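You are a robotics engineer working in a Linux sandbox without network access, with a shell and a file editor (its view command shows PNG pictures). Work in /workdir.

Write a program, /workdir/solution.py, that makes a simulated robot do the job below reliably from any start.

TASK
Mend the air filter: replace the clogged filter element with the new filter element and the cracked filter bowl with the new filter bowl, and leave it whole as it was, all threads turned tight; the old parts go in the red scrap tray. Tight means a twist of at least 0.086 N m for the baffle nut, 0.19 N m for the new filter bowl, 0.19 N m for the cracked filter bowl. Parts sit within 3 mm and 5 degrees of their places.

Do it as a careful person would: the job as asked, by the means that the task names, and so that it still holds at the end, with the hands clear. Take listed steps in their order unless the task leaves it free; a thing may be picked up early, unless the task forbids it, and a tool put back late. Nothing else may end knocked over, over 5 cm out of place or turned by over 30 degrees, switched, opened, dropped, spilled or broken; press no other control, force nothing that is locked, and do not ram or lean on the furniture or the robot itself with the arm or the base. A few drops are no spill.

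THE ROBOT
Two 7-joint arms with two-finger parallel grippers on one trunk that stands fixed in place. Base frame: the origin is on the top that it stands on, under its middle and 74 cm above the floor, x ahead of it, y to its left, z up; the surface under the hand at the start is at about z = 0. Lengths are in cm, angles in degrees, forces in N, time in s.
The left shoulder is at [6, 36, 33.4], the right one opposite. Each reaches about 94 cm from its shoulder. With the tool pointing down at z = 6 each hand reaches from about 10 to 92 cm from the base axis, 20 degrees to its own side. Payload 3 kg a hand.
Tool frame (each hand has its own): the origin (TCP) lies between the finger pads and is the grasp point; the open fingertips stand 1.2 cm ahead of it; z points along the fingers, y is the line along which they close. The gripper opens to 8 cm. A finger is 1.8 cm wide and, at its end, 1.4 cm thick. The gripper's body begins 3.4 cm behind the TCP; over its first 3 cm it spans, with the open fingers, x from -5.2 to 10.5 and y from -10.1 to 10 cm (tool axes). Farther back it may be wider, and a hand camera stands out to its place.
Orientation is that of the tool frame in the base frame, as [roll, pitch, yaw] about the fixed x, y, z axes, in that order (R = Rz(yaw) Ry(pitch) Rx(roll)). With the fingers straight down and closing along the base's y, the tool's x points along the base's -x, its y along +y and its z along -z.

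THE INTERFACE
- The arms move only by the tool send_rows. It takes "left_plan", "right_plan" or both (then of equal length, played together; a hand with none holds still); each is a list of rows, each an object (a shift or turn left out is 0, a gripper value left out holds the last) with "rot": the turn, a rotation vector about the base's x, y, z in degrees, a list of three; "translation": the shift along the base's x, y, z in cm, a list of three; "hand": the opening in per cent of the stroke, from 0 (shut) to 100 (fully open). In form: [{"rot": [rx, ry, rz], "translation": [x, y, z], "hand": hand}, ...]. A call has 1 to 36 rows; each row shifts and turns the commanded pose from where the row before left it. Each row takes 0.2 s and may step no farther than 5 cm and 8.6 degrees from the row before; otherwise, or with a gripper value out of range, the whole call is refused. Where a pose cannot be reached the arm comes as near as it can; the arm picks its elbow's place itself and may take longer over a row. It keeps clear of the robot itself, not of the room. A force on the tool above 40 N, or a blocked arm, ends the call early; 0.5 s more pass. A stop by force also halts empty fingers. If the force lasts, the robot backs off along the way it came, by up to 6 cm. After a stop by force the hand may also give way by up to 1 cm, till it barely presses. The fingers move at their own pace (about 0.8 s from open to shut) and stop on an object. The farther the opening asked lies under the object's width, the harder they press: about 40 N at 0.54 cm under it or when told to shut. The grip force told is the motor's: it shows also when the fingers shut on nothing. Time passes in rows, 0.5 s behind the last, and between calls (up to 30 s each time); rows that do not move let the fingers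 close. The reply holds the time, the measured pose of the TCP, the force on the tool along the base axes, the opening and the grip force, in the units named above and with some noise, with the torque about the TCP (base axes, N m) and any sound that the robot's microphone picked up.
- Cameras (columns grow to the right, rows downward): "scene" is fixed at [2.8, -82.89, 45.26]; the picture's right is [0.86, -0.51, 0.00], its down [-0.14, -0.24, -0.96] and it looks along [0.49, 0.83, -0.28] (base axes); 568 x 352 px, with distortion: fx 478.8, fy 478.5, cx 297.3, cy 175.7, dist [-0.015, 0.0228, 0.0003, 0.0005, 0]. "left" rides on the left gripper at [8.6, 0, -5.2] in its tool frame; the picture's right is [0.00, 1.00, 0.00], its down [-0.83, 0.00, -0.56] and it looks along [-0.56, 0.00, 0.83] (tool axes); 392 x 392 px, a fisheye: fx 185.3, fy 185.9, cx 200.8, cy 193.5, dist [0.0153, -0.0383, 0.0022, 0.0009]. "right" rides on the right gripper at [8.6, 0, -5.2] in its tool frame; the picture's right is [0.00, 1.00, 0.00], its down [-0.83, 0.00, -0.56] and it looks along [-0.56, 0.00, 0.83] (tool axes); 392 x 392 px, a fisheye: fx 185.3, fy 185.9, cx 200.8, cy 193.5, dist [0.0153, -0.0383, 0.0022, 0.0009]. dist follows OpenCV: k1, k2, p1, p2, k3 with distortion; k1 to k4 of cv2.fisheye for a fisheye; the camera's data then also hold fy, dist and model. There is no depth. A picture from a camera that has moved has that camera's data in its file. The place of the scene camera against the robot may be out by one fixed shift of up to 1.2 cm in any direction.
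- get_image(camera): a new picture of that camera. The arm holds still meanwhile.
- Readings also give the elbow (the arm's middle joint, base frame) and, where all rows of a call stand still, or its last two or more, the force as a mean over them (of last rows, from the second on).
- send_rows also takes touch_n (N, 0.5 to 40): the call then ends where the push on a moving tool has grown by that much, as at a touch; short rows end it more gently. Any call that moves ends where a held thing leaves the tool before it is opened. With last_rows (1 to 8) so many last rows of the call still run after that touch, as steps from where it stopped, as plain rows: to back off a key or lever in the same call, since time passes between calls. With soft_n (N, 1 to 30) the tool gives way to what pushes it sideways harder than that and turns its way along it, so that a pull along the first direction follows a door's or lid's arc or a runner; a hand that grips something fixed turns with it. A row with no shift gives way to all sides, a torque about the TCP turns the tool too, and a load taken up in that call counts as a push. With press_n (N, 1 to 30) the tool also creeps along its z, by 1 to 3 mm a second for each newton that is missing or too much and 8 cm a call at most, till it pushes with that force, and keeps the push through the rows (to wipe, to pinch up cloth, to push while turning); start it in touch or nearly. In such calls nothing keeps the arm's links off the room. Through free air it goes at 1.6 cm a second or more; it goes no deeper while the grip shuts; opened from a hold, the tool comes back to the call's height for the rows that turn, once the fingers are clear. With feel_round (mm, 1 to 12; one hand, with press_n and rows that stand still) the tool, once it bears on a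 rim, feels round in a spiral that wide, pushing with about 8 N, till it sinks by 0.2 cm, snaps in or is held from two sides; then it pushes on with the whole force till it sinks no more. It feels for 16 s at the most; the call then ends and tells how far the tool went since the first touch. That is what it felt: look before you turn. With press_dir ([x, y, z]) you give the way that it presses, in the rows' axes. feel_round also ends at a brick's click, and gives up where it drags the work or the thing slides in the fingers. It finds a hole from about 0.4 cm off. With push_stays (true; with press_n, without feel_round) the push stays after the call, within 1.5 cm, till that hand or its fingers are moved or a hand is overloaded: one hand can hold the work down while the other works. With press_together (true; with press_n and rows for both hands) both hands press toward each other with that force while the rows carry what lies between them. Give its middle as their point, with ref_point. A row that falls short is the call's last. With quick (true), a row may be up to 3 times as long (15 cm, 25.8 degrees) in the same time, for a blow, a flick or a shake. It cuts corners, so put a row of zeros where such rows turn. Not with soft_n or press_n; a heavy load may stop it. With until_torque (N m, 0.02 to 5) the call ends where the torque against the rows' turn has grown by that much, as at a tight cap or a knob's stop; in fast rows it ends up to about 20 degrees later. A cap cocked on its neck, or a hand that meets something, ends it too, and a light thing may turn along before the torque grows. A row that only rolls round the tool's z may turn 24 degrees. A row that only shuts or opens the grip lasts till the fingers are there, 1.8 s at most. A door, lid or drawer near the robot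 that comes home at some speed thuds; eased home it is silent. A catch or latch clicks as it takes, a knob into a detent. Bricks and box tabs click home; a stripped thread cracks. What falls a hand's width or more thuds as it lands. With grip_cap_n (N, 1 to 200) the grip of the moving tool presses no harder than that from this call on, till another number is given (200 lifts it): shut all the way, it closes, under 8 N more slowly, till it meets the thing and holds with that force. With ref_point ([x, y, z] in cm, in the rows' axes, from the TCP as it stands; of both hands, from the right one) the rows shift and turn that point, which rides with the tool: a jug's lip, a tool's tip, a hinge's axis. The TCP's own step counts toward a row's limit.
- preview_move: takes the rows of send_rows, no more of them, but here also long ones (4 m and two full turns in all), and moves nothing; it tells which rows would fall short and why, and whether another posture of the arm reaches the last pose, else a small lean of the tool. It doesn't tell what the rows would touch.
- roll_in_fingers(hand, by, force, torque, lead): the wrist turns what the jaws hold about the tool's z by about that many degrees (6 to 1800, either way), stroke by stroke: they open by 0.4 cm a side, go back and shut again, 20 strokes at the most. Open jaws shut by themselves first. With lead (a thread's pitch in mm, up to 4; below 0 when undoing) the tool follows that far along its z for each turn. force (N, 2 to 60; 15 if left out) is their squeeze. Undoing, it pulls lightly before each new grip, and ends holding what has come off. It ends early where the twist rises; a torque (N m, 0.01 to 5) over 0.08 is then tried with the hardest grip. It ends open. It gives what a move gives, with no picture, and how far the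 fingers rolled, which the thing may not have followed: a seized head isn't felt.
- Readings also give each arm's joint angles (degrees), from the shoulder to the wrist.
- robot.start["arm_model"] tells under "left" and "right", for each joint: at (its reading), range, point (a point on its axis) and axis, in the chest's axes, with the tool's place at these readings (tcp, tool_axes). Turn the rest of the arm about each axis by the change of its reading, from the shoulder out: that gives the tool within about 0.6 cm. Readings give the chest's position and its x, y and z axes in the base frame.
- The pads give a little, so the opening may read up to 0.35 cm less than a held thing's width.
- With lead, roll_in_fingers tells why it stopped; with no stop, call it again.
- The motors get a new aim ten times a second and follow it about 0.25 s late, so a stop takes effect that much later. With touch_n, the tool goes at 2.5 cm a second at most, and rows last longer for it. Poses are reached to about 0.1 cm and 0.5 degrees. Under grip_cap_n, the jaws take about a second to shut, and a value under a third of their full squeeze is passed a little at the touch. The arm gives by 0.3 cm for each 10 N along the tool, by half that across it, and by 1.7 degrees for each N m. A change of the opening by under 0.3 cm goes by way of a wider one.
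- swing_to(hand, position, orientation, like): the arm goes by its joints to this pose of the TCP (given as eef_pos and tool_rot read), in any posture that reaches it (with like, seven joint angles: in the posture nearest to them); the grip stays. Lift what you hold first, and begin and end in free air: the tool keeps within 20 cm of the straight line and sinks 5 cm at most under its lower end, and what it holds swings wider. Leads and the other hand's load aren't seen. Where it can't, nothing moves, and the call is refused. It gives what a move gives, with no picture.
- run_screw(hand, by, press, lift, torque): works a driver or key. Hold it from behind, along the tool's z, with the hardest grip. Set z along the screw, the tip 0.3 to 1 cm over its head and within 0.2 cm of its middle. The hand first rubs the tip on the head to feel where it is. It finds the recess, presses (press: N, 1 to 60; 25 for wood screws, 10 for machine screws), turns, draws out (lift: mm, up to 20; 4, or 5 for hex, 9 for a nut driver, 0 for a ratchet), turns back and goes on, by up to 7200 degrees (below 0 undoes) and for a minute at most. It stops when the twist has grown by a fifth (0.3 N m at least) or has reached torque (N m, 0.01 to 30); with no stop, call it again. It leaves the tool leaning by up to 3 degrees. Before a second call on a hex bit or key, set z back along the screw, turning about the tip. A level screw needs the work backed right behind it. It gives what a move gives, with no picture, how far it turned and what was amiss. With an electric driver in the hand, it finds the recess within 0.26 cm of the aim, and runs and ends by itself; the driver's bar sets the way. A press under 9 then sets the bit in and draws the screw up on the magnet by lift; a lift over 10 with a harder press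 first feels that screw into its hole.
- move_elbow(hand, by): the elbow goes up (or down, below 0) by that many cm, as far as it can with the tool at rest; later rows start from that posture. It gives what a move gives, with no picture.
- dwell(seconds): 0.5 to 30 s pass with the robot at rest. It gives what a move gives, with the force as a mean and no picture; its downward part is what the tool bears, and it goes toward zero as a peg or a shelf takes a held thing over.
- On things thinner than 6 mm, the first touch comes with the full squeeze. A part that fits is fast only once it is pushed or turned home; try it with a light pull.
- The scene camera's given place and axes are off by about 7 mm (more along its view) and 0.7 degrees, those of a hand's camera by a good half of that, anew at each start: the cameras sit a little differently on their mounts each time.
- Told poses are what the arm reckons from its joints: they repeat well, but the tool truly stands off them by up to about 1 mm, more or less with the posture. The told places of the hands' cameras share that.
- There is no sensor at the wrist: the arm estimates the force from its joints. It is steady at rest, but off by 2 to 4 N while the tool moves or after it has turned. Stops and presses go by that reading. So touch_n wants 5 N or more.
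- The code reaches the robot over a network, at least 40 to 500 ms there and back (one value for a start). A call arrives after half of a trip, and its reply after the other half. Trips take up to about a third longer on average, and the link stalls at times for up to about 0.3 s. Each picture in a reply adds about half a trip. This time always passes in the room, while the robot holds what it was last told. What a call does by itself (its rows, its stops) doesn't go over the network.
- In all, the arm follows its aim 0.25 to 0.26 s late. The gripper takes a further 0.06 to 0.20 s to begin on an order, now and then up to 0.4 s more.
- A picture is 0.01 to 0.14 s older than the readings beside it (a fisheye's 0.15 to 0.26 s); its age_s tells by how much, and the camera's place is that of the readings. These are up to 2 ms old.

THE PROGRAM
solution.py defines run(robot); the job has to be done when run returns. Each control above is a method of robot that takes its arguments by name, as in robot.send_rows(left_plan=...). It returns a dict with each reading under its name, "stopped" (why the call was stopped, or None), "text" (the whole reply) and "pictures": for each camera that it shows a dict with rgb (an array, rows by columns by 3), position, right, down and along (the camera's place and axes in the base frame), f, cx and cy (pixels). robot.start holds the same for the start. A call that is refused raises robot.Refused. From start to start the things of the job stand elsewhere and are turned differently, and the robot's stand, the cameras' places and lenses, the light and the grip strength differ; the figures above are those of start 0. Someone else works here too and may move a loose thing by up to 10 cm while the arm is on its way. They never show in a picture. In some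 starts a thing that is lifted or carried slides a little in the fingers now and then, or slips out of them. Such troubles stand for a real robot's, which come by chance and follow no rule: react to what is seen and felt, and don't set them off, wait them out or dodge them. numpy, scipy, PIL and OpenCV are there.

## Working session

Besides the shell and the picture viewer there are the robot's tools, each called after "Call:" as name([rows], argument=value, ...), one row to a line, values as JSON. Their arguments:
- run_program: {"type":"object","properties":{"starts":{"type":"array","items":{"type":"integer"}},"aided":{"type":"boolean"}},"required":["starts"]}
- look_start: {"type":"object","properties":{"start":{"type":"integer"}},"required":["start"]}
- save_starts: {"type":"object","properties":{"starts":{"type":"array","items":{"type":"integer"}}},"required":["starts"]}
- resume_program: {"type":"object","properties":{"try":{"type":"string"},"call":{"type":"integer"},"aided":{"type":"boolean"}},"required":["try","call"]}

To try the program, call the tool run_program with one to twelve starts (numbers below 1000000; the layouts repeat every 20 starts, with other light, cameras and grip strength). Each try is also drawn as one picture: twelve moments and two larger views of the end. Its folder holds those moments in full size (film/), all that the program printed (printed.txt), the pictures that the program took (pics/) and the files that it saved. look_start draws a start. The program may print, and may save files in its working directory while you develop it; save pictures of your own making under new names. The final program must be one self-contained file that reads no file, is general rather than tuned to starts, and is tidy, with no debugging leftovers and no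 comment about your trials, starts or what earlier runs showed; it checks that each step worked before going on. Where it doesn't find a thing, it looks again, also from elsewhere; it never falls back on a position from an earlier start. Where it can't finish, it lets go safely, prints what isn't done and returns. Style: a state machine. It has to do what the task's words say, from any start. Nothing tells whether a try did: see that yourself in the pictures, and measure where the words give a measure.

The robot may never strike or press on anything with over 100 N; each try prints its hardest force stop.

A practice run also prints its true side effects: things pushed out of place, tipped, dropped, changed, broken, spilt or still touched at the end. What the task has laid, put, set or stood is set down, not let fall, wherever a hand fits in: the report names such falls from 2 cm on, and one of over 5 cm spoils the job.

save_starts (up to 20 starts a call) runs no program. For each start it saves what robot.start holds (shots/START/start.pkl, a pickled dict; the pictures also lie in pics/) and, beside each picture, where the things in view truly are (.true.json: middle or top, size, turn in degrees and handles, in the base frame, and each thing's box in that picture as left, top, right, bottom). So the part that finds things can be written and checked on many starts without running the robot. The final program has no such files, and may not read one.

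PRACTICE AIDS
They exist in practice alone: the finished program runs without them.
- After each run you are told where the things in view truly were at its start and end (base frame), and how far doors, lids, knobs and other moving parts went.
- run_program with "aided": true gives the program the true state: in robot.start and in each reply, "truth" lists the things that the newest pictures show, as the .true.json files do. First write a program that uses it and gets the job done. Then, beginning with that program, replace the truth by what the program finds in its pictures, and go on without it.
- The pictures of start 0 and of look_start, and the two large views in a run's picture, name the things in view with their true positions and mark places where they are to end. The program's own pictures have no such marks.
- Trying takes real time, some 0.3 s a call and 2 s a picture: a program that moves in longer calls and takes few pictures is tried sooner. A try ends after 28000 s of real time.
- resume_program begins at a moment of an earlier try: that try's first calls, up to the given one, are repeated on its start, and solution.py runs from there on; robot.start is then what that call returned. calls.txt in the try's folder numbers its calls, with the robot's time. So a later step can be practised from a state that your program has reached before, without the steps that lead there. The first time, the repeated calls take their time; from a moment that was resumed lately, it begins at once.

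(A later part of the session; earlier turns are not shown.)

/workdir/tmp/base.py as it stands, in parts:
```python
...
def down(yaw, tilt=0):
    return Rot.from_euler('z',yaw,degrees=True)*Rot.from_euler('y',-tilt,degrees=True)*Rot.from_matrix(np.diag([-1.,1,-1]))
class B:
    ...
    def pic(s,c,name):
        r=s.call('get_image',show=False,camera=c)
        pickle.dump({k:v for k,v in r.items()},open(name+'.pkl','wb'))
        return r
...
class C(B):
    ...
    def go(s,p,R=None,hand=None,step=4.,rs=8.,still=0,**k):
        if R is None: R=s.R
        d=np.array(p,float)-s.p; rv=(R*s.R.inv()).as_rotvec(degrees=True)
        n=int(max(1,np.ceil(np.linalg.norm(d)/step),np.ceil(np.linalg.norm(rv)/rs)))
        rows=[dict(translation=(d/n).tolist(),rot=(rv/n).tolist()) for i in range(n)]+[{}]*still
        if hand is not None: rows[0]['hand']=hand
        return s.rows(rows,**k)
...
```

```bash
cd /workdir; ls; ls runs; cat tmp/base.py; cat tmp/mont.py; cat tmp/cmp.py; cat tmp/m.py
```

```text
pics
runs
shots
solution.py
start0
tmp
002_start1
003_start0
004_start0
005_start0
006_start0
007_start0
008_start0
009_start0
010_start0
011_start0
012_start14
import numpy as np, cv2, pickle, time
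from scipy.spatial.transform import Rotation as Rot
def down(yaw, tilt=0):
    return Rot.from_euler('z',yaw,degrees=True)*Rot.from_euler('y',-tilt,degrees=True)*Rot.from_matrix(np.diag([-1.,1,-1]))
class B:
    def __init__(s,robot):
        s.r=robot; s.last=robot.start; s.n=0; s.log=[]
    def pose(s,h):
        return np.array(s.last[h+'_eef_pos']),Rot.from_euler('xyz',s.last[h+'_tool_rot'],degrees=True)
    def call(s,name,show=True,**k):
        t=time.time()
        r=getattr(s.r,name)(**k)
        if 'left_eef_pos' in r: s.last=r
        kk={a:b for a,b in k.items() if 'plan' not in a}
        print('>>',name,kk,'real %.1f'%(time.time()-t),'pics',list(r.get('pictures',{})))
        if show: print(r['text'])
        return r
    def move(s,h,p,R=None,hand=None,step=4.0,rs=8.0,show=False,**k):
        p0,R0=s.pose(h)
        if R is None: R=R0
        d=np.array(p,float)-p0; rv=(R*R0.inv()).as_rotvec(degrees=True)
        n=int(max(1,np.ceil(np.linalg.norm(d)/step),np.ceil(np.linalg.norm(rv)/rs)))
        rows=[dict(translation=(d/n).tolist(),rot=(rv/n).tolist()) for i in range(n)]
        if hand is not None: rows[0]['hand']=hand
        for i in range(0,n,36):
            r=s.call('send_rows',show=show,**{h+'_plan':rows[i:i+36]},**k)
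            if r['stopped']: print('STOP',r['stopped']); break
        print('   at',r[h+'_eef_pos'],r[h+'_tool_rot'],'want',np.round(p,2),'F',r[h+'_force'],'w',r[h+'_width'],r[h+'_joint angles'],'t',r['time'])
        return r
    def pic(s,c,name):
        r=s.call('get_image',show=False,camera=c)
        pickle.dump({k:v for k,v in r.items()},open(name+'.pkl','wb'))
        return r
def brief(r,h='left'):
    print('   ',r['time'],r[h+'_eef_pos'],r[h+'_tool_rot'],'F',r[h+'_force'],'T',r[h+'_wrist_torque'],'w',r[h+'_width'],r[h+'_finger_force'],r['stopped'],{k:v for k,v in r.items() if not k.startswith(('left_','right_','chest','pic','text','truth','time','stopped','left j'))})
def tr(r,*n):
    for t in r.get('truth',[]):
        if any(x in t['name'] for x in n): print('    TRUTH',t)
class C(B):
    "keeps the commanded pose"
    def __init__(s,robot,h='left'):
        super().__init__(robot); s.h=h; s.sync()
    def sync(s): s.p,s.R=s.pose(s.h)
    def rows(s,rows,tag='',**k):
        r=s.call('send_rows',show=False,**{s.h+'_plan':rows},**k)
        for w in rows:
            s.p=s.p+np.array(w.get('translation',[0,0,0])); s.R=Rot.from_rotvec(w.get('rot',[0,0,0]),degrees=True)*s.R
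        p,R=s.pose(s.h)
        brief(r,s.h); print('       ',tag,'err',np.round(p-s.p,2),np.round((R*s.R.inv()).as_rotvec(degrees=True),1),r[s.h+'_joint angles'])
        if r['stopped']: s.sync()
        return r
    def go(s,p,R=None,hand=None,step=4.,rs=8.,still=0,**k):
        if R is None: R=s.R
        d=np.array(p,float)-s.p; rv=(R*s.R.inv()).as_rotvec(degrees=True)
        n=int(max(1,np.ceil(np.linalg.norm(d)/step),np.ceil(np.linalg.norm(rv)/rs)))
        rows=[dict(translation=(d/n).tolist(),rot=(rv/n).tolist()) for i in range(n)]+[{}]*still
        if hand is not None: rows[0]['hand']=hand
        return s.rows(rows,**k)
    def roll(s,deg,rs=23,**k):
        n=int(np.ceil(abs(deg)/rs)); z=-s.R.as_matrix()[:,2]
        return s.rows([dict(rot=(z*deg/n).tolist()) for i in range(n)],**k)
    def grip(s,v,**k): return s.rows([{'hand':v}],**k)
import sys,pickle,cv2,numpy as np
# usage: mont.py out scale cols files...
out=sys.argv[1]; sc=float(sys.argv[2]); cols=int(sys.argv[3])
ims=[]
for f in sys.argv[4:]:
    if f.endswith('.pkl'):
        d=pickle.load(open(f,'rb')); d=d.get('pictures',{'x':d}); im=list(d.values())[0]['rgb'][:,:,::-1].copy()
    else: im=cv2.imread(f)
    im=cv2.resize(im,None,fx=sc,fy=sc,interpolation=cv2.INTER_CUBIC)
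    cv2.putText(im,f.split('/')[-1][:-4],(3,14),0,0.5,(0,255,255),1)
    ims.append(im)
H=max(i.shape[0] for i in ims); W=max(i.shape[1] for i in ims)
rows=(len(ims)+cols-1)//cols
M=np.zeros((rows*H,cols*W,3),np.uint8)
for k,i in enumerate(ims): M[k//cols*H:k//cols*H+i.shape[0],k%cols*W:k%cols*W+i.shape[1]]=i
cv2.imwrite(out,M)
import sys,re
out=''
for l in open(sys.argv[1]):
    l=l.rstrip()
    if l.startswith('>>'): continue
    l=l.replace('None {}','')
    m=re.search(r"TRUTH.*'name': '([^']*)', 'centre': (\[[^]]*\]).*'yaw': ([-\d.]*), 'tilt': (\d*)",l)
    if m: out+=f' || {m[1][-7:]} {m[2]} y{m[3]} t{m[4]}'; continue
    if l.strip().startswith('err'): continue
    l=re.sub(r"stopped in row (\d+) \(\w+ hand\): the force on the tool changed.*",r"TOUCH\1",l)
    l=re.sub(r"None \{'stops so far[^}]*\}","",l)
    out+='\n'+l.strip()[:int(sys.argv[2]) if len(sys.argv)>2 else 170]
print(out)
import pickle,json,numpy as np,cv2
ims=[]
for s in range(20):
    d=pickle.load(open(f'shots/{s}/start.pkl','rb'))
    T={}
    for c in ['scene','left','right']:
        for t in json.load(open(f'shots/{s}/pics/000_{c}.true.json'))['things']:
            T[t['name']]=t
    print(s,'cam',d['pictures']['scene']['position'],d['pictures']['scene']['rgb'].shape,round(d['pictures']['scene']['f']),'L',d['left_eef_pos'],'R',d['right_eef_pos'], 'chest',d['chest position'], d['pictures']['left']['rgb'].shape, d['pictures']['left']['f'])
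    for k,t in T.items(): print('    ',k,t.get('centre',t.get('top')),t['size'],t['yaw'])
    ims.append(cv2.resize(d['pictures']['scene']['rgb'][:,:,::-1],(568,352)))
for k in range(2):
    m=np.vstack([np.hstack((ims[k*12:k*12+12]+[ims[0]*0]*4)[i*3:i*3+3]) for i in range(4)])
    cv2.imwrite(f'tmp/m{k}.png',m)
```

```bash
cd /workdir; python3 - <<'E'
import pickle,json
s=pickle.load(open('shots/0/start.pkl','rb'))
for k,v in s.items():
    if k=='pictures':
        for c,p in v.items():
            print(c,{a:(b if a!='rgb' else b.shape) for a,b in p.items()})
    else: print(k,':',v)
E
ls shots/0/pics; cat shots/0/pics/*left.true.json
```

```text
stopped : None
text : time: 0.0
left_eef_pos: [56.91, 27.42, 34.26]
left_tool_rot: [180.0, 0.0, -179.9]
left_force: [0.0, 0.0, 0.0]
left_wrist_torque: [0.0, 0.0, 0.0]
left_width: 8.0
left_finger_force: 0.0
left_joint angles: [5.0, -5.8, 4.4, 123.7, 0.5, 62.1, 9.2]
left_elbow: [10.88, 34.88, 65.68]
right_eef_pos: [57.82, -31.73, 38.38]
right_tool_rot: [180.0, 0.0, -179.9]
right_force: [0.0, 0.0, 0.0]
right_wrist_torque: [0.0, 0.0, 0.0]
right_width: 8.0
right_finger_force: 0.1
right_joint angles: [1.4, -6.8, 3.1, 118.7, 0.4, 68.0, 4.3]
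right_elbow: [10.4, -35.42, 65.8]
chest position: [0.0, 0.02, 33.4]
chest axes: [[1.0, 0.0004, 0.0], [-0.0004, 1.0, 0.0], [0.0, 0.0, 1.0]]
time : 0.0
left_eef_pos : [56.91, 27.42, 34.26]
left_tool_rot : [180.0, 0.0, -179.9]
left_force : [0.0, 0.0, 0.0]
left_wrist_torque : [0.0, 0.0, 0.0]
left_width : 8.0
left_finger_force : 0.0
left_joint angles : [5.0, -5.8, 4.4, 123.7, 0.5, 62.1, 9.2]
left_elbow : [10.88, 34.88, 65.68]
right_eef_pos : [57.82, -31.73, 38.38]
right_tool_rot : [180.0, 0.0, -179.9]
right_force : [0.0, 0.0, 0.0]
right_wrist_torque : [0.0, 0.0, 0.0]
right_width : 8.0
right_finger_force : 0.1
right_joint angles : [1.4, -6.8, 3.1, 118.7, 0.4, 68.0, 4.3]
right_elbow : [10.4, -35.42, 65.8]
chest position : [0.0, 0.02, 33.4]
chest axes : [[1.0, 0.0004, 0.0], [-0.0004, 1.0, 0.0], [0.0, 0.0, 1.0]]
scene {'position': array([  2.8 , -82.89,  45.26]), 'right': array([ 0.8608, -0.5089,  0.    ]), 'down': array([-0.1447, -0.2448, -0.9587]), 'along': array([ 0.4879,  0.8253, -0.2844]), 'f': 478.8, 'cx': 297.3, 'cy': 175.7, 'fy': 478.5, 'dist': array([-0.015 ,  0.0228,  0.0003,  0.0005,  0.    ]), 'model': 'radial', 'age_s': 0.123, 'rgb': (352, 568, 3)}
right {'position': array([ 49.11, -31.81,  43.61]), 'right': array([-2.1e-03,  1.0e+00, -3.0e-04]), 'down': array([0.8262, 0.0019, 0.5633]), 'along': array([ 0.5633,  0.001 , -0.8262]), 'f': 185.3, 'cx': 200.8, 'cy': 193.5, 'fy': 185.9, 'dist': array([ 0.0153, -0.0383,  0.0022,  0.0009]), 'model': 'fisheye', 'age_s': 0.2, 'rgb': (392, 392, 3)}
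left {'position': array([48.19, 27.35, 39.46]), 'right': array([-1.3e-03,  1.0e+00, -1.0e-04]), 'down': array([0.8265, 0.0011, 0.5629]), 'along': array([ 5.629e-01,  7.000e-04, -8.265e-01]), 'f': 185.3, 'cx': 200.8, 'cy': 193.5, 'fy': 185.9, 'dist': array([ 0.0153, -0.0383,  0.0022,  0.0009]), 'model': 'fisheye', 'age_s': 0.176, 'rgb': (392, 392, 3)}
arm_model : {'left': {'at': [5.03, -5.78, 4.43, 123.69, 0.51, 62.05, 9.24], 'range': [[-164.0, 164.0], [-99.0, 99.0], [-164.0, 164.0], [6.0, 174.0], [-164.0, 164.0], [-33.0, 179.0], [-209.0, 119.0]], 'point': [[6.0, 36.0, 0.0], [6.0, 36.0, 0.0], [2.83, 36.28, 31.44], [10.93, 34.93, 32.27], [48.22, 28.81, 21.57], [48.22, 28.81, 21.57], [56.91, 27.41, 10.88]], 'axis': [[0.0, 0.0, -1.0], [0.0877, 0.9962, 0.0], [0.1003, -0.0088, -0.9949], [0.1639, 0.9864, 0.0078], [-0.8722, 0.1413, 0.4684], [0.1599, 0.9871, 0.0], [-0.0003, 0.0001, 1.0]], 'slides': [False, False, False, False, False, False, False], 'tcp': [56.91, 27.4, 0.88], 'tool_axes': [[-1.0, -0.0008, -0.0003], [-0.0008, 1.0, -0.0001], [0.0003, -0.0001, -1.0]]}, 'right': {'at': [1.44, -6.82, 3.1, 118.75, 0.39, 68.03, 4.31], 'range': [[-164.0, 164.0], [-99.0, 99.0], [-164.0, 164.0], [6.0, 174.0], [-164.0, 164.0], [-33.0, 179.0], [-209.0, 119.0]], 'point': [[6.0, -36.0, 0.0], [6.0, -36.0, 0.0], [2.25, -36.09, 31.38], [10.42, -35.44, 32.36], [49.0, -32.43, 25.66], [49.0, -32.43, 25.66], [57.78, -31.76, 14.97]], 'axis': [[0.0, 0.0, 1.0], [-0.0252, 0.9997, 0.0], [-0.1186, -0.003, 0.9929], [-0.0788, 0.9969, -0.0064], [0.9249, 0.0707, -0.3736], [-0.0763, 0.9971, -0.0001], [0.0006, -0.0001, -1.0]], 'slides': [False, False, False, False, False, False, False], 'tcp': [57.79, -31.76, 4.97], 'tool_axes': [[-1.0, -0.0011, -0.0006], [-0.0011, 1.0, -0.0001], [0.0006, -0.0001, -1.0]]}}
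000_left.json
000_left.png
000_left.true.json
000_right.json
000_right.png
000_right.true.json
000_scene.json
000_scene.png
000_scene.true.json
{"time_s": 0.0, "things": [{"name": "new filter element", "centre": [50.5, 12.1, 1.6], "size": [2.6, 2.6, 3.2], "yaw": 72.0, "tilt": 0, "foot_top_z": [0.0, 3.2], "box": [114, 90, 134, 106]}, {"name": "new filter bowl", "centre": [23.9, -2.9, 4.3], "size": [4.4, 4.4, 8.6], "yaw": 43.0, "tilt": 0, "foot_top_z": [0.0, 8.6], "box": [67, 18, 79, 26]}, {"name": "cracked filter bowl", "centre": [32.0, 16.0, 13.3], "size": [4.4, 4.4, 8.6], "yaw": -90.0, "tilt": 0, "foot_top_z": [9.0, 17.6], "box": [99, -4, 147, 23]}, {"name": "red scrap tray", "top": [32.0, -15.0, 0.4], "size": [14.2, 12.2], "yaw": -90.0}, {"name": "leaflet", "centre": [65.7, 12.3, 13.3], "size": [42.0, 19.3, 26.5], "yaw": -88.0, "tilt": 0, "foot_top_z": [0.0, 26.5], "box": [23, 116, 248, 283]}]}
```

```bash
cd /workdir; python3 tmp/mont.py tmp/a.png 1.0 3 shots/0/pics/000_scene.png shots/0/pics/000_left.png shots/0/pics/000_right.png shots/14/pics/000_scene.png shots/14/pics/000_left.png shots/14/pics/000_right.png shots/8/pics/000_scene.png shots/8/pics/000_left.png shots/8/pics/000_right.png; ls runs/003_start0 runs/005_start0 runs/007_start0 runs/008_start0 runs/010_start0
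```

```text
runs/003_start0:
a1.pkl
a2.pkl
a3.pkl
a4.pkl
a5.pkl
a6.pkl
a7.pkl
b1.pkl
b2.pkl
b3.pkl
b4.pkl
c1.pkl
calls.txt
d1.pkl
d2.pkl
film
film.png
pics
printed.txt
solution.py

runs/005_start0:
a1.pkl
a2.pkl
a3.pkl
b1.pkl
b2.pkl
b3.pkl
b4.pkl
b5.pkl
b6.pkl
calls.txt
film
film.png
pics
printed.txt
solution.py

runs/007_start0:
a0.pkl
a1.pkl
a2.pkl
b0.pkl
b1.pkl
b2.pkl
b3.pkl
b4.pkl
b5.pkl
b6.pkl
c0.pkl
c1.pkl
c2.pkl
c3.pkl
calls.txt
film
film.png
pics
printed.txt
solution.py
v0.pkl
v1.pkl
v2.pkl
v3.pkl
v4.pkl

runs/008_start0:
a0.pkl
a1.pkl
a2.pkl
a3.pkl
a4.pkl
a5.pkl
a6.pkl
b0.pkl
b1.pkl
b2.pkl
b3.pkl
calls.txt
film
film.png
pics
printed.txt
solution.py
v0.pkl
v1.pkl
v10.pkl
v11.pkl
v12.pkl
v13.pkl
v14.pkl
v15.pkl
v16.pkl
v17.pkl
v2.pkl
v3.pkl
v4.pkl
v5.pkl
v6.pkl
v7.pkl
v8.pkl
v9.pkl

runs/010_start0:
a0.pkl
a1.pkl
a2.pkl
a3.pkl
a4.pkl
a5.pkl
calls.txt
e0.pkl
e1.pkl
film
film.png
pics
printed.txt
solution.py
v.pkl
w0.pkl
w1.pkl
w10.pkl
w11.pkl
w12.pkl
w13.pkl
w14.pkl
w15.pkl
w16.pkl
w17.pkl
w18.pkl
w19.pkl
w2.pkl
w3.pkl
w4.pkl
w5.pkl
w6.pkl
w7.pkl
w8.pkl
w9.pkl
```

View /workdir/tmp/a.png

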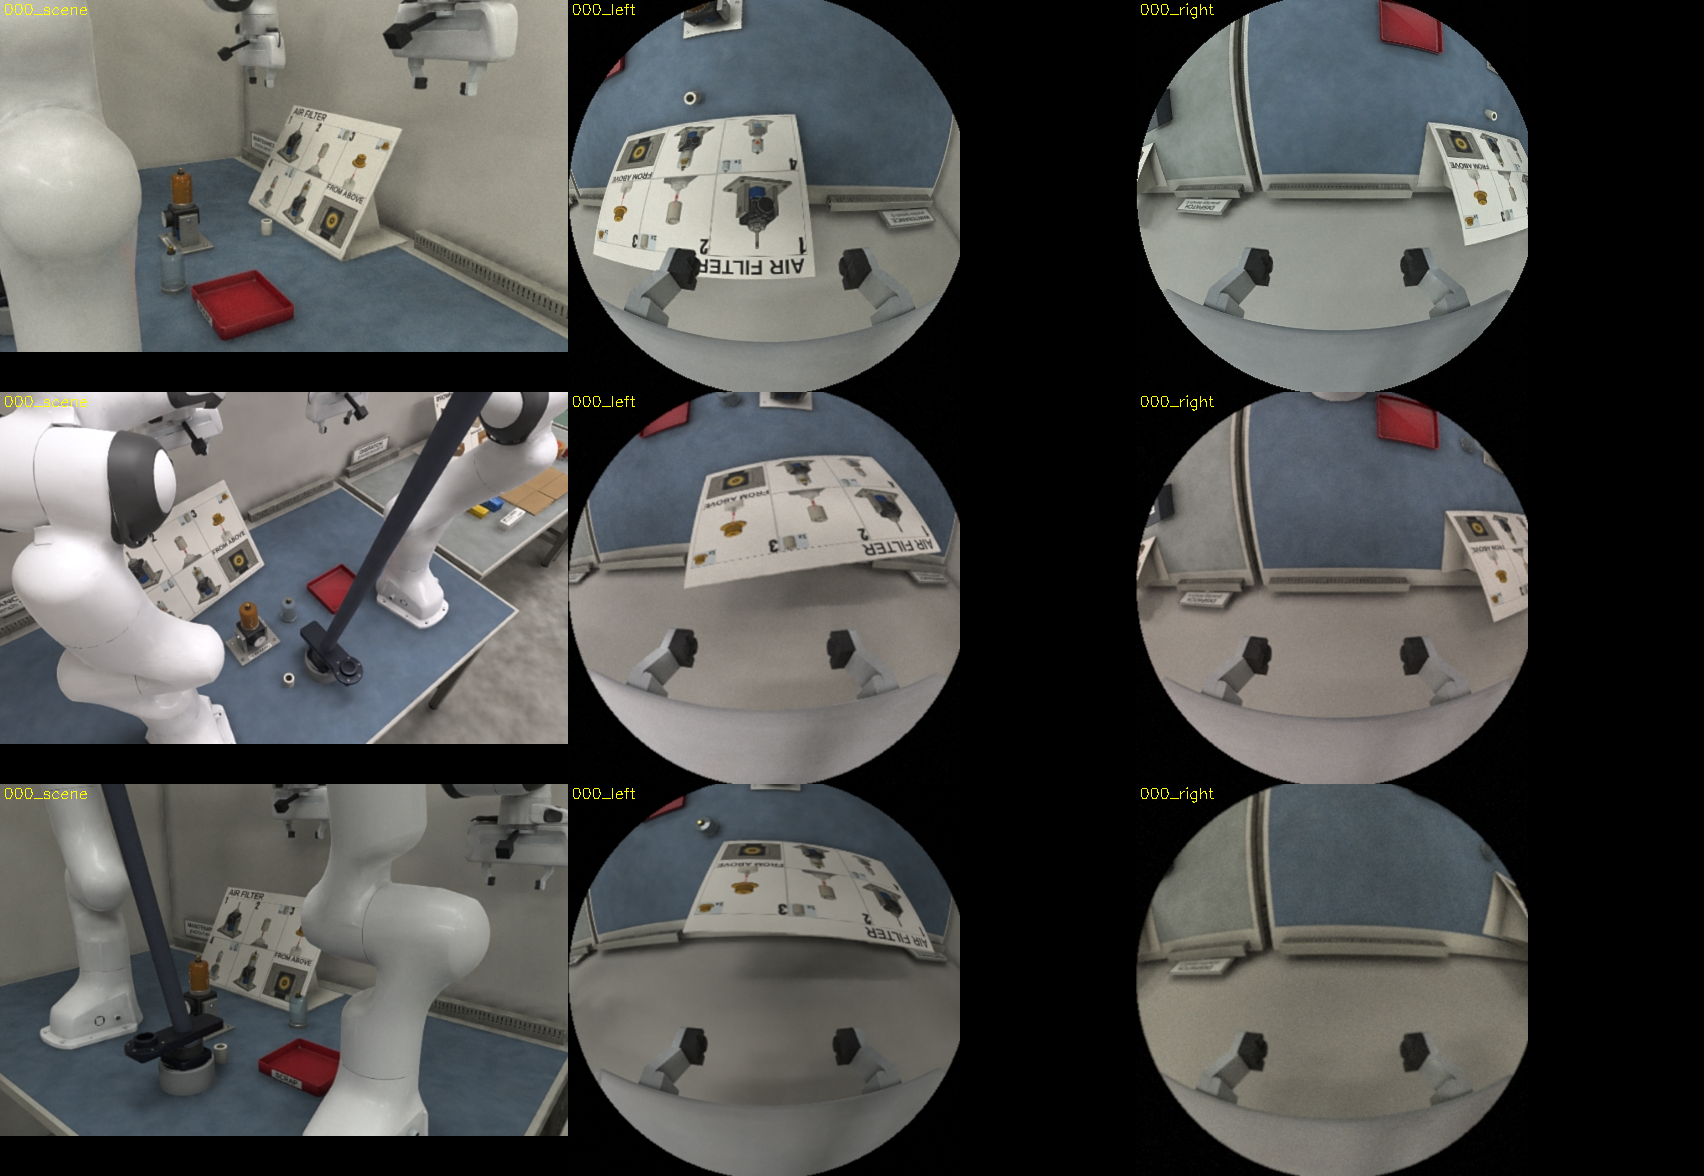

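```bash
cd /workdir; cat tmp/base.py > solution.py; cat >> solution.py <<'E'
def run(robot):
    L=C(robot,'left'); R=C(robot,'right')
    L.go([40,40,50],down(0)); L.go([30,42,75],down(0))
    L.pic('scene','s0')
    R.go([30,-5,38],down(0)); R.go([27,0,36],down(0))
    R.pic('right','r0'); R.pic('scene','s1'); R.pic('left','l0')
    def pv(c,p,yaw,tilt=0):
        p=np.array(p,float); top=np.array([p[0],p[1],20.])
        Ry=down(yaw); Rt=down(yaw,tilt)
        rows=[dict(translation=(top-c.p).tolist(),rot=[0,0,float(yaw)]),dict(rot=(Rt*Ry.inv()).as_rotvec(degrees=True).tolist(),translation=[0,0,0]),dict(translation=(p-top).tolist())]
        r=robot.preview_move(**{c.h+'_plan':rows})
        k=c.h+' hand would fall short'
        if k not in r: return 'ok'
        t=r[k]
        import re
        m=re.search(r'row (\d)',t); s=re.search(r'short by ([\d.]+)',t)
        why='B' if 'body' in t else 'A' if 'other arm' in t else 'J'+''.join(re.findall(r'\d',re.search(r'joint ([\d, ]+)',t)[1])) if 'joint' in t else '?'
        if why=='?': print(t)
        return m[1]+why+':'+(s[1] if s else '')+('*' if 'another posture' in t else '')
    pts=[(9.3,1.1,2.4),(11.5,2.6,2.4),(9.8,-2.9,5.8),(9,4.6,5.8),(1.5,10.1,2.4),(8.7,20.1,2.4),(11.6,11.7,2.4),(15.9,-3.4,2.4),(12.5,10,5.8),(33.9,33.2,5.8),(23.9,24.4,2.4),(50.5,12.1,2.4),(47.5,-17.5,2.4),
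         (7.7,-17.3,2.8),(9,-13,2.8),(9,-13,6.2),(17,-20,2.8),(20,-16,2.8),(20,-16,6.2),(22,-25,2.8),(26,-21,2.8),(26,-21,6.2),(12,6,12.8),(17,21,12.8),(32,21,12.8),(17,11,12.8),(32,6,12.8)]
    yaws=[-180,-135,-90,-45,0,45,90,135,180]
    print('yaws',yaws)
    for p in pts:
        print(p,' '.join('%-11s'%pv(R,p,y) for y in yaws))
E
```

```text
(no output)
```

Call:
run_program(starts=[14], aided=true)

```text
start 14: the program ran to its end; ended at 65 s after 251 calls; force stops 0; side effects: none; picture: runs/013_start14/film.png
truly, at the start (base frame, cm): new filter element middle [1.5, 10.1, 1.6], turned 51.0 degrees; new filter bowl middle [18.1, -2.0, 4.3], turned 71.0 degrees; cracked filter bowl middle [17.0, 11.0, 13.3], turned -90.0 degrees; red scrap tray top [17.0, -20.0, 0.4], turned -90.0 degrees; leaflet middle [45.0, 14.6, 13.3], turned -79.0 degrees
truly, at the end (base frame, cm): new filter element middle [1.5, 10.1, 1.6], turned 51.0 degrees; new filter bowl middle [18.1, -2.0, 4.3], turned 71.0 degrees; cracked filter bowl middle [17.0, 11.0, 13.3], turned -90.0 degrees; red scrap tray top [17.0, -20.0, 0.4], turned -90.0 degrees; leaflet middle [45.0, 14.6, 13.3], turned -79.0 degrees; red scrap tray middle [17.0, -20.0, 1.3], turned -90.0 degrees
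ok          ok         
(15.9, -3.4, 2.4) 1B:8.8*     1B:5.4*     3B:9.9*     ok          ok          ok          ok          ok          ok         
(12.5, 10, 5.8) 1B:12.2*    1B:9.2*     1B:4.5*     3B:4.7*     ok          ok          ok          ok          ok         
(33.9, 33.2, 5.8) 1B:19.2*    1B:13.9*    1B:5.1*     ok          ok          ok          ok          ok          ok         
(23.9, 24.4, 2.4) 1B:14.9*    1B:11.1*    1B:4.2*     ok          ok          ok          ok          ok          ok         
(50.5, 12.1, 2.4) 1B:12.6*    1B:6.4*     ok          ok          ok          ok          ok          ok          ok         
(47.5, -17.5, 2.4) 1B:8.7*     ok          ok          ok          ok          ok          ok          ok          ok         
(7.7, -17.3, 2.8) 1J27:12.7   1J27:8.4*   1J24:6.2*   1J24:6.2*   1J24:6.2    1J24:6.2*   1J24:6.2    1J24:6.2*   1J24:6.2   
(9, -13, 2.8) 1J27:11.4*  1J27:7.2*   1J24:1.5*   1J24:1.5*   1J24:1.5*   1J24:1.3*   1J24:1.5*   1J24:1.3*   1J24:1.4*  
(9, -13, 6.2) 1J27:11.4*  1J27:7.2*   1J24:1.5*   1J24:1.5*   1J24:1.5*   1J24:1.3*   1J24:1.5*   1J24:1.3*   1J24:1.4*  
(17, -20, 2.8) 1J27:9.7*   1J247:4.7*  1J24:4.7*   1J24:4.7    1J24:4.7*   1J24:4.7    1J24:4.7*   1J24:4.7    1J24:4.7*  
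(20, -16, 2.8) 1J27:8.2*   1J27:3.3*   3J24:17.0*  3J24:17.0*  3J24:17.0*  3J24:17.0*  3J24:17.0*  3J24:17.0*  3J24:17.0* 
(20, -16, 6.2) 1J27:8.2*   1J27:3.3*   3J24:13.6*  3J24:13.6*  3J24:13.6*  3J24:13.6*  3J24:13.6*  3J24:13.6*  3J24:13.6* 
(22, -25, 2.8) 1J27:9.0*   1J24:5.6*   1J24:5.6*   1J24:5.5    1J24:5.5*   1J24:5.5    1J24:5.6*   1J24:5.6    1J24:5.6*  
(26, -21, 2.8) 1J27:7.5*   3J247:16.2* 3J24:15.1*  3J24:15.1*  3J24:15.1*  3J24:15.1*  3J24:15.1*  3J24:15.1*  3J24:15.1* 
(26, -21, 6.2) 1J27:7.5*   3J247:12.8* 3J24:11.5*  3J24:11.5*  3J24:11.5*  3J24:11.5*  3J24:11.5*  3J24:11.5*  3J24:11.5* 
(12, 6, 12.8) 1B:11.4*    1B:8.4*     1B:3.8*     3B:0.7*     ok          ok          ok          ok          ok         
(17, 21, 12.8) 1B:14.6*    1B:11.0*    1B:4.9*     ok          ok          ok          ok          ok          ok         
(32, 21, 12.8) 1B:13.0*    1B:8.9*     1B:0.9*     ok          ok          ok          ok          ok          ok         
(17, 11, 12.8) 1B:10.8*    1B:7.9*     1B:2.8*     ok          ok          ok          ok          ok          ok         
(32, 6, 12.8) 1B:7.6*     1B:4.4*     ok          ok          ok          ok          ok          ok          ok
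```

```bash
cd /workdir; cut -c1-220 runs/013_start14/printed.txt | head -40; python3 tmp/mont.py tmp/a.png 1.5 2 runs/013_start14/{s0,s1,r0,l0}.pkl
```

```text
>> send_rows {} real 5.4 pics []
    3.2 [40.13, 39.9, 50.01] [180.0, 0.0, -179.9] F [-1.6, 0.0, -0.2] T [0.0, -0.18, 0.07] w 8.0 0.0 None {}
         err [ 0.13 -0.1   0.01] [0.  0.  0.1] [15.6, -40.0, -15.0, 129.2, -9.6, 89.7, 4.1]
>> send_rows {} real 3.7 pics []
    5.4 [30.05, 41.91, 74.99] [180.0, 0.3, 180.0] F [-1.3, 0.1, -0.5] T [0.06, -0.14, -0.13] w 8.0 0.0 None {}
         err [ 0.05 -0.09 -0.01] [ 0.  -0.3 -0. ] [15.5, -31.5, -12.5, 80.2, -8.5, 130.1, -0.7]
>> get_image {'camera': 'scene'} real 1.5 pics ['scene']
>> send_rows {} real 3.0 pics []
    8.4 [29.98, -5.02, 37.99] [-179.9, -0.1, -179.9] F [-0.3, -0.7, 0.2] T [0.11, 0.04, -0.33] w 8.0 0.1 None {"right joints allow a turn about the tool's z of": [110.0, -320.0]}
         err [-0.02 -0.02 -0.01] [-0.1  0.1  0.1] [16.4, -34.7, 30.6, 140.1, 17.7, 71.6, 36.4]
>> send_rows {} real 2.2 pics []
    9.5 [26.96, 0.07, 36.0] [-179.8, 0.0, -179.9] F [0.3, 1.1, 0.4] T [-0.04, 0.08, -0.18] w 8.0 0.0 None {"right joints allow a turn about the tool's z of": [100.0, -270.0]}
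         err [-0.04  0.07  0.  ] [-0.2 -0.   0.1] [17.7, -30.7, 37.4, 138.5, 19.4, 68.1, 43.4]
>> get_image {'camera': 'right'} real 1.5 pics ['right']
>> get_image {'camera': 'scene'} real 1.5 pics ['scene']
>> get_image {'camera': 'left'} real 1.1 pics ['left']
yaws [-180, -135, -90, -45, 0, 45, 90, 135, 180]
(9.3, 1.1, 2.4) 1B:11.8*    1B:8.6*     1B:4.3      3B:13.5     3B:16.5     ok          3B:15.3     3B:3.7      ok         
(11.5, 2.6, 2.4) 1B:11.0*    1B:7.9*     1B:3.4      3B:8.8*     3B:3.8      ok          3B:4.4      ok          ok         
(9.8, -2.9, 5.8) 1B:11.1*    1B:7.6      1B:2.8      3J7:3.0*    3B:6.8      ok          3B:6.1      ok          ok         
(9, 4.6, 5.8) 1B:12.4*    1B:9.4*     1B:5.6      1B:1.0      3B:8.3*     3B:8.3*     3B:8.3      3B:8.3      3B:8.3*    
(1.5, 10.1, 2.4) 1B:17.6     1B:14.8*    1B:11.4*    1B:9.1      1B:3.3      1B:5.7      1B:3.9      1B:3.2      1B:3.3     
(8.7, 20.1, 2.4) 1B:17.5     1B:14.2     1B:9.4      1A:6.3      1A:3.9      1A:8.6      1A:1.7*     1A:1.7      1A:3.2     
(11.6, 11.7, 2.4) 1B:13.0*    1B:10.1*    1B:5.3*     3B:11.0*    ok          ok          ok          ok          ok         
(15.9, -3.4, 2.4) 1B:8.8*     1B:5.4*     3B:9.9*     ok          ok          ok          ok          ok          ok         
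(12.5, 10, 5.8) 1B:12.2*    1B:9.2*     1B:4.5*     3B:4.7*     ok          ok          ok          ok          ok         
(33.9, 33.2, 5.8) 1B:19.2*    1B:13.9*    1B:5.1*     ok          ok          ok          ok          ok          ok         
(23.9, 24.4, 2.4) 1B:14.9*    1B:11.1*    1B:4.2*     ok          ok          ok          ok          ok          ok         
(50.5, 12.1, 2.4) 1B:12.6*    1B:6.4*     ok          ok          ok          ok          ok          ok          ok         
(47.5, -17.5, 2.4) 1B:8.7*     ok          ok          ok          ok          ok          ok          ok          ok         
(7.7, -17.3, 2.8) 1J27:12.7   1J27:8.4*   1J24:6.2*   1J24:6.2*   1J24:6.2    1J24:6.2*   1J24:6.2    1J24:6.2*   1J24:6.2   
(9, -13, 2.8) 1J27:11.4*  1J27:7.2*   1J24:1.5*   1J24:1.5*   1J24:1.5*   1J24:1.3*   1J24:1.5*   1J24:1.3*   1J24:1.4*  
(9, -13, 6.2) 1J27:11.4*  1J27:7.2*   1J24:1.5*   1J24:1.5*   1J24:1.5*   1J24:1.3*   1J24:1.5*   1J24:1.3*   1J24:1.4*  
(17, -20, 2.8) 1J27:9.7*   1J247:4.7*  1J24:4.7*   1J24:4.7    1J24:4.7*   1J24:4.7    1J24:4.7*   1J24:4.7    1J24:4.7*  
(20, -16, 2.8) 1J27:8.2*   1J27:3.3*   3J24:17.0*  3J24:17.0*  3J24:17.0*  3J24:17.0*  3J24:17.0*  3J24:17.0*  3J24:17.0* 
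(20, -16, 6.2) 1J27:8.2*   1J27:3.3*   3J24:13.6*  3J24:13.6*  3J24:13.6*  3J24:13.6*  3J24:13.6*  3J24:13.6*  3J24:13.6* 
(22, -25, 2.8) 1J27:9.0*   1J24:5.6*   1J24:5.6*   1J24:5.5    1J24:5.5*   1J24:5.5    1J24:5.6*   1J24:5.6    1J24:5.6*  
(26, -21, 2.8) 1J27:7.5*   3J247:16.2* 3J24:15.1*  3J24:15.1*  3J24:15.1*  3J24:15.1*  3J24:15.1*  3J24:15.1*  3J24:15.1* 
(26, -21, 6.2) 1J27:7.5*   3J247:12.8* 3J24:11.5*  3J24:11.5*  3J24:11.5*  3J24:11.5*  3J24:11.5*  3J24:11.5*  3J24:11.5* 
(12, 6, 12.8) 1B:11.4*    1B:8.4*     1B:3.8*     3B:0.7*     ok          ok          ok          ok          ok         
```

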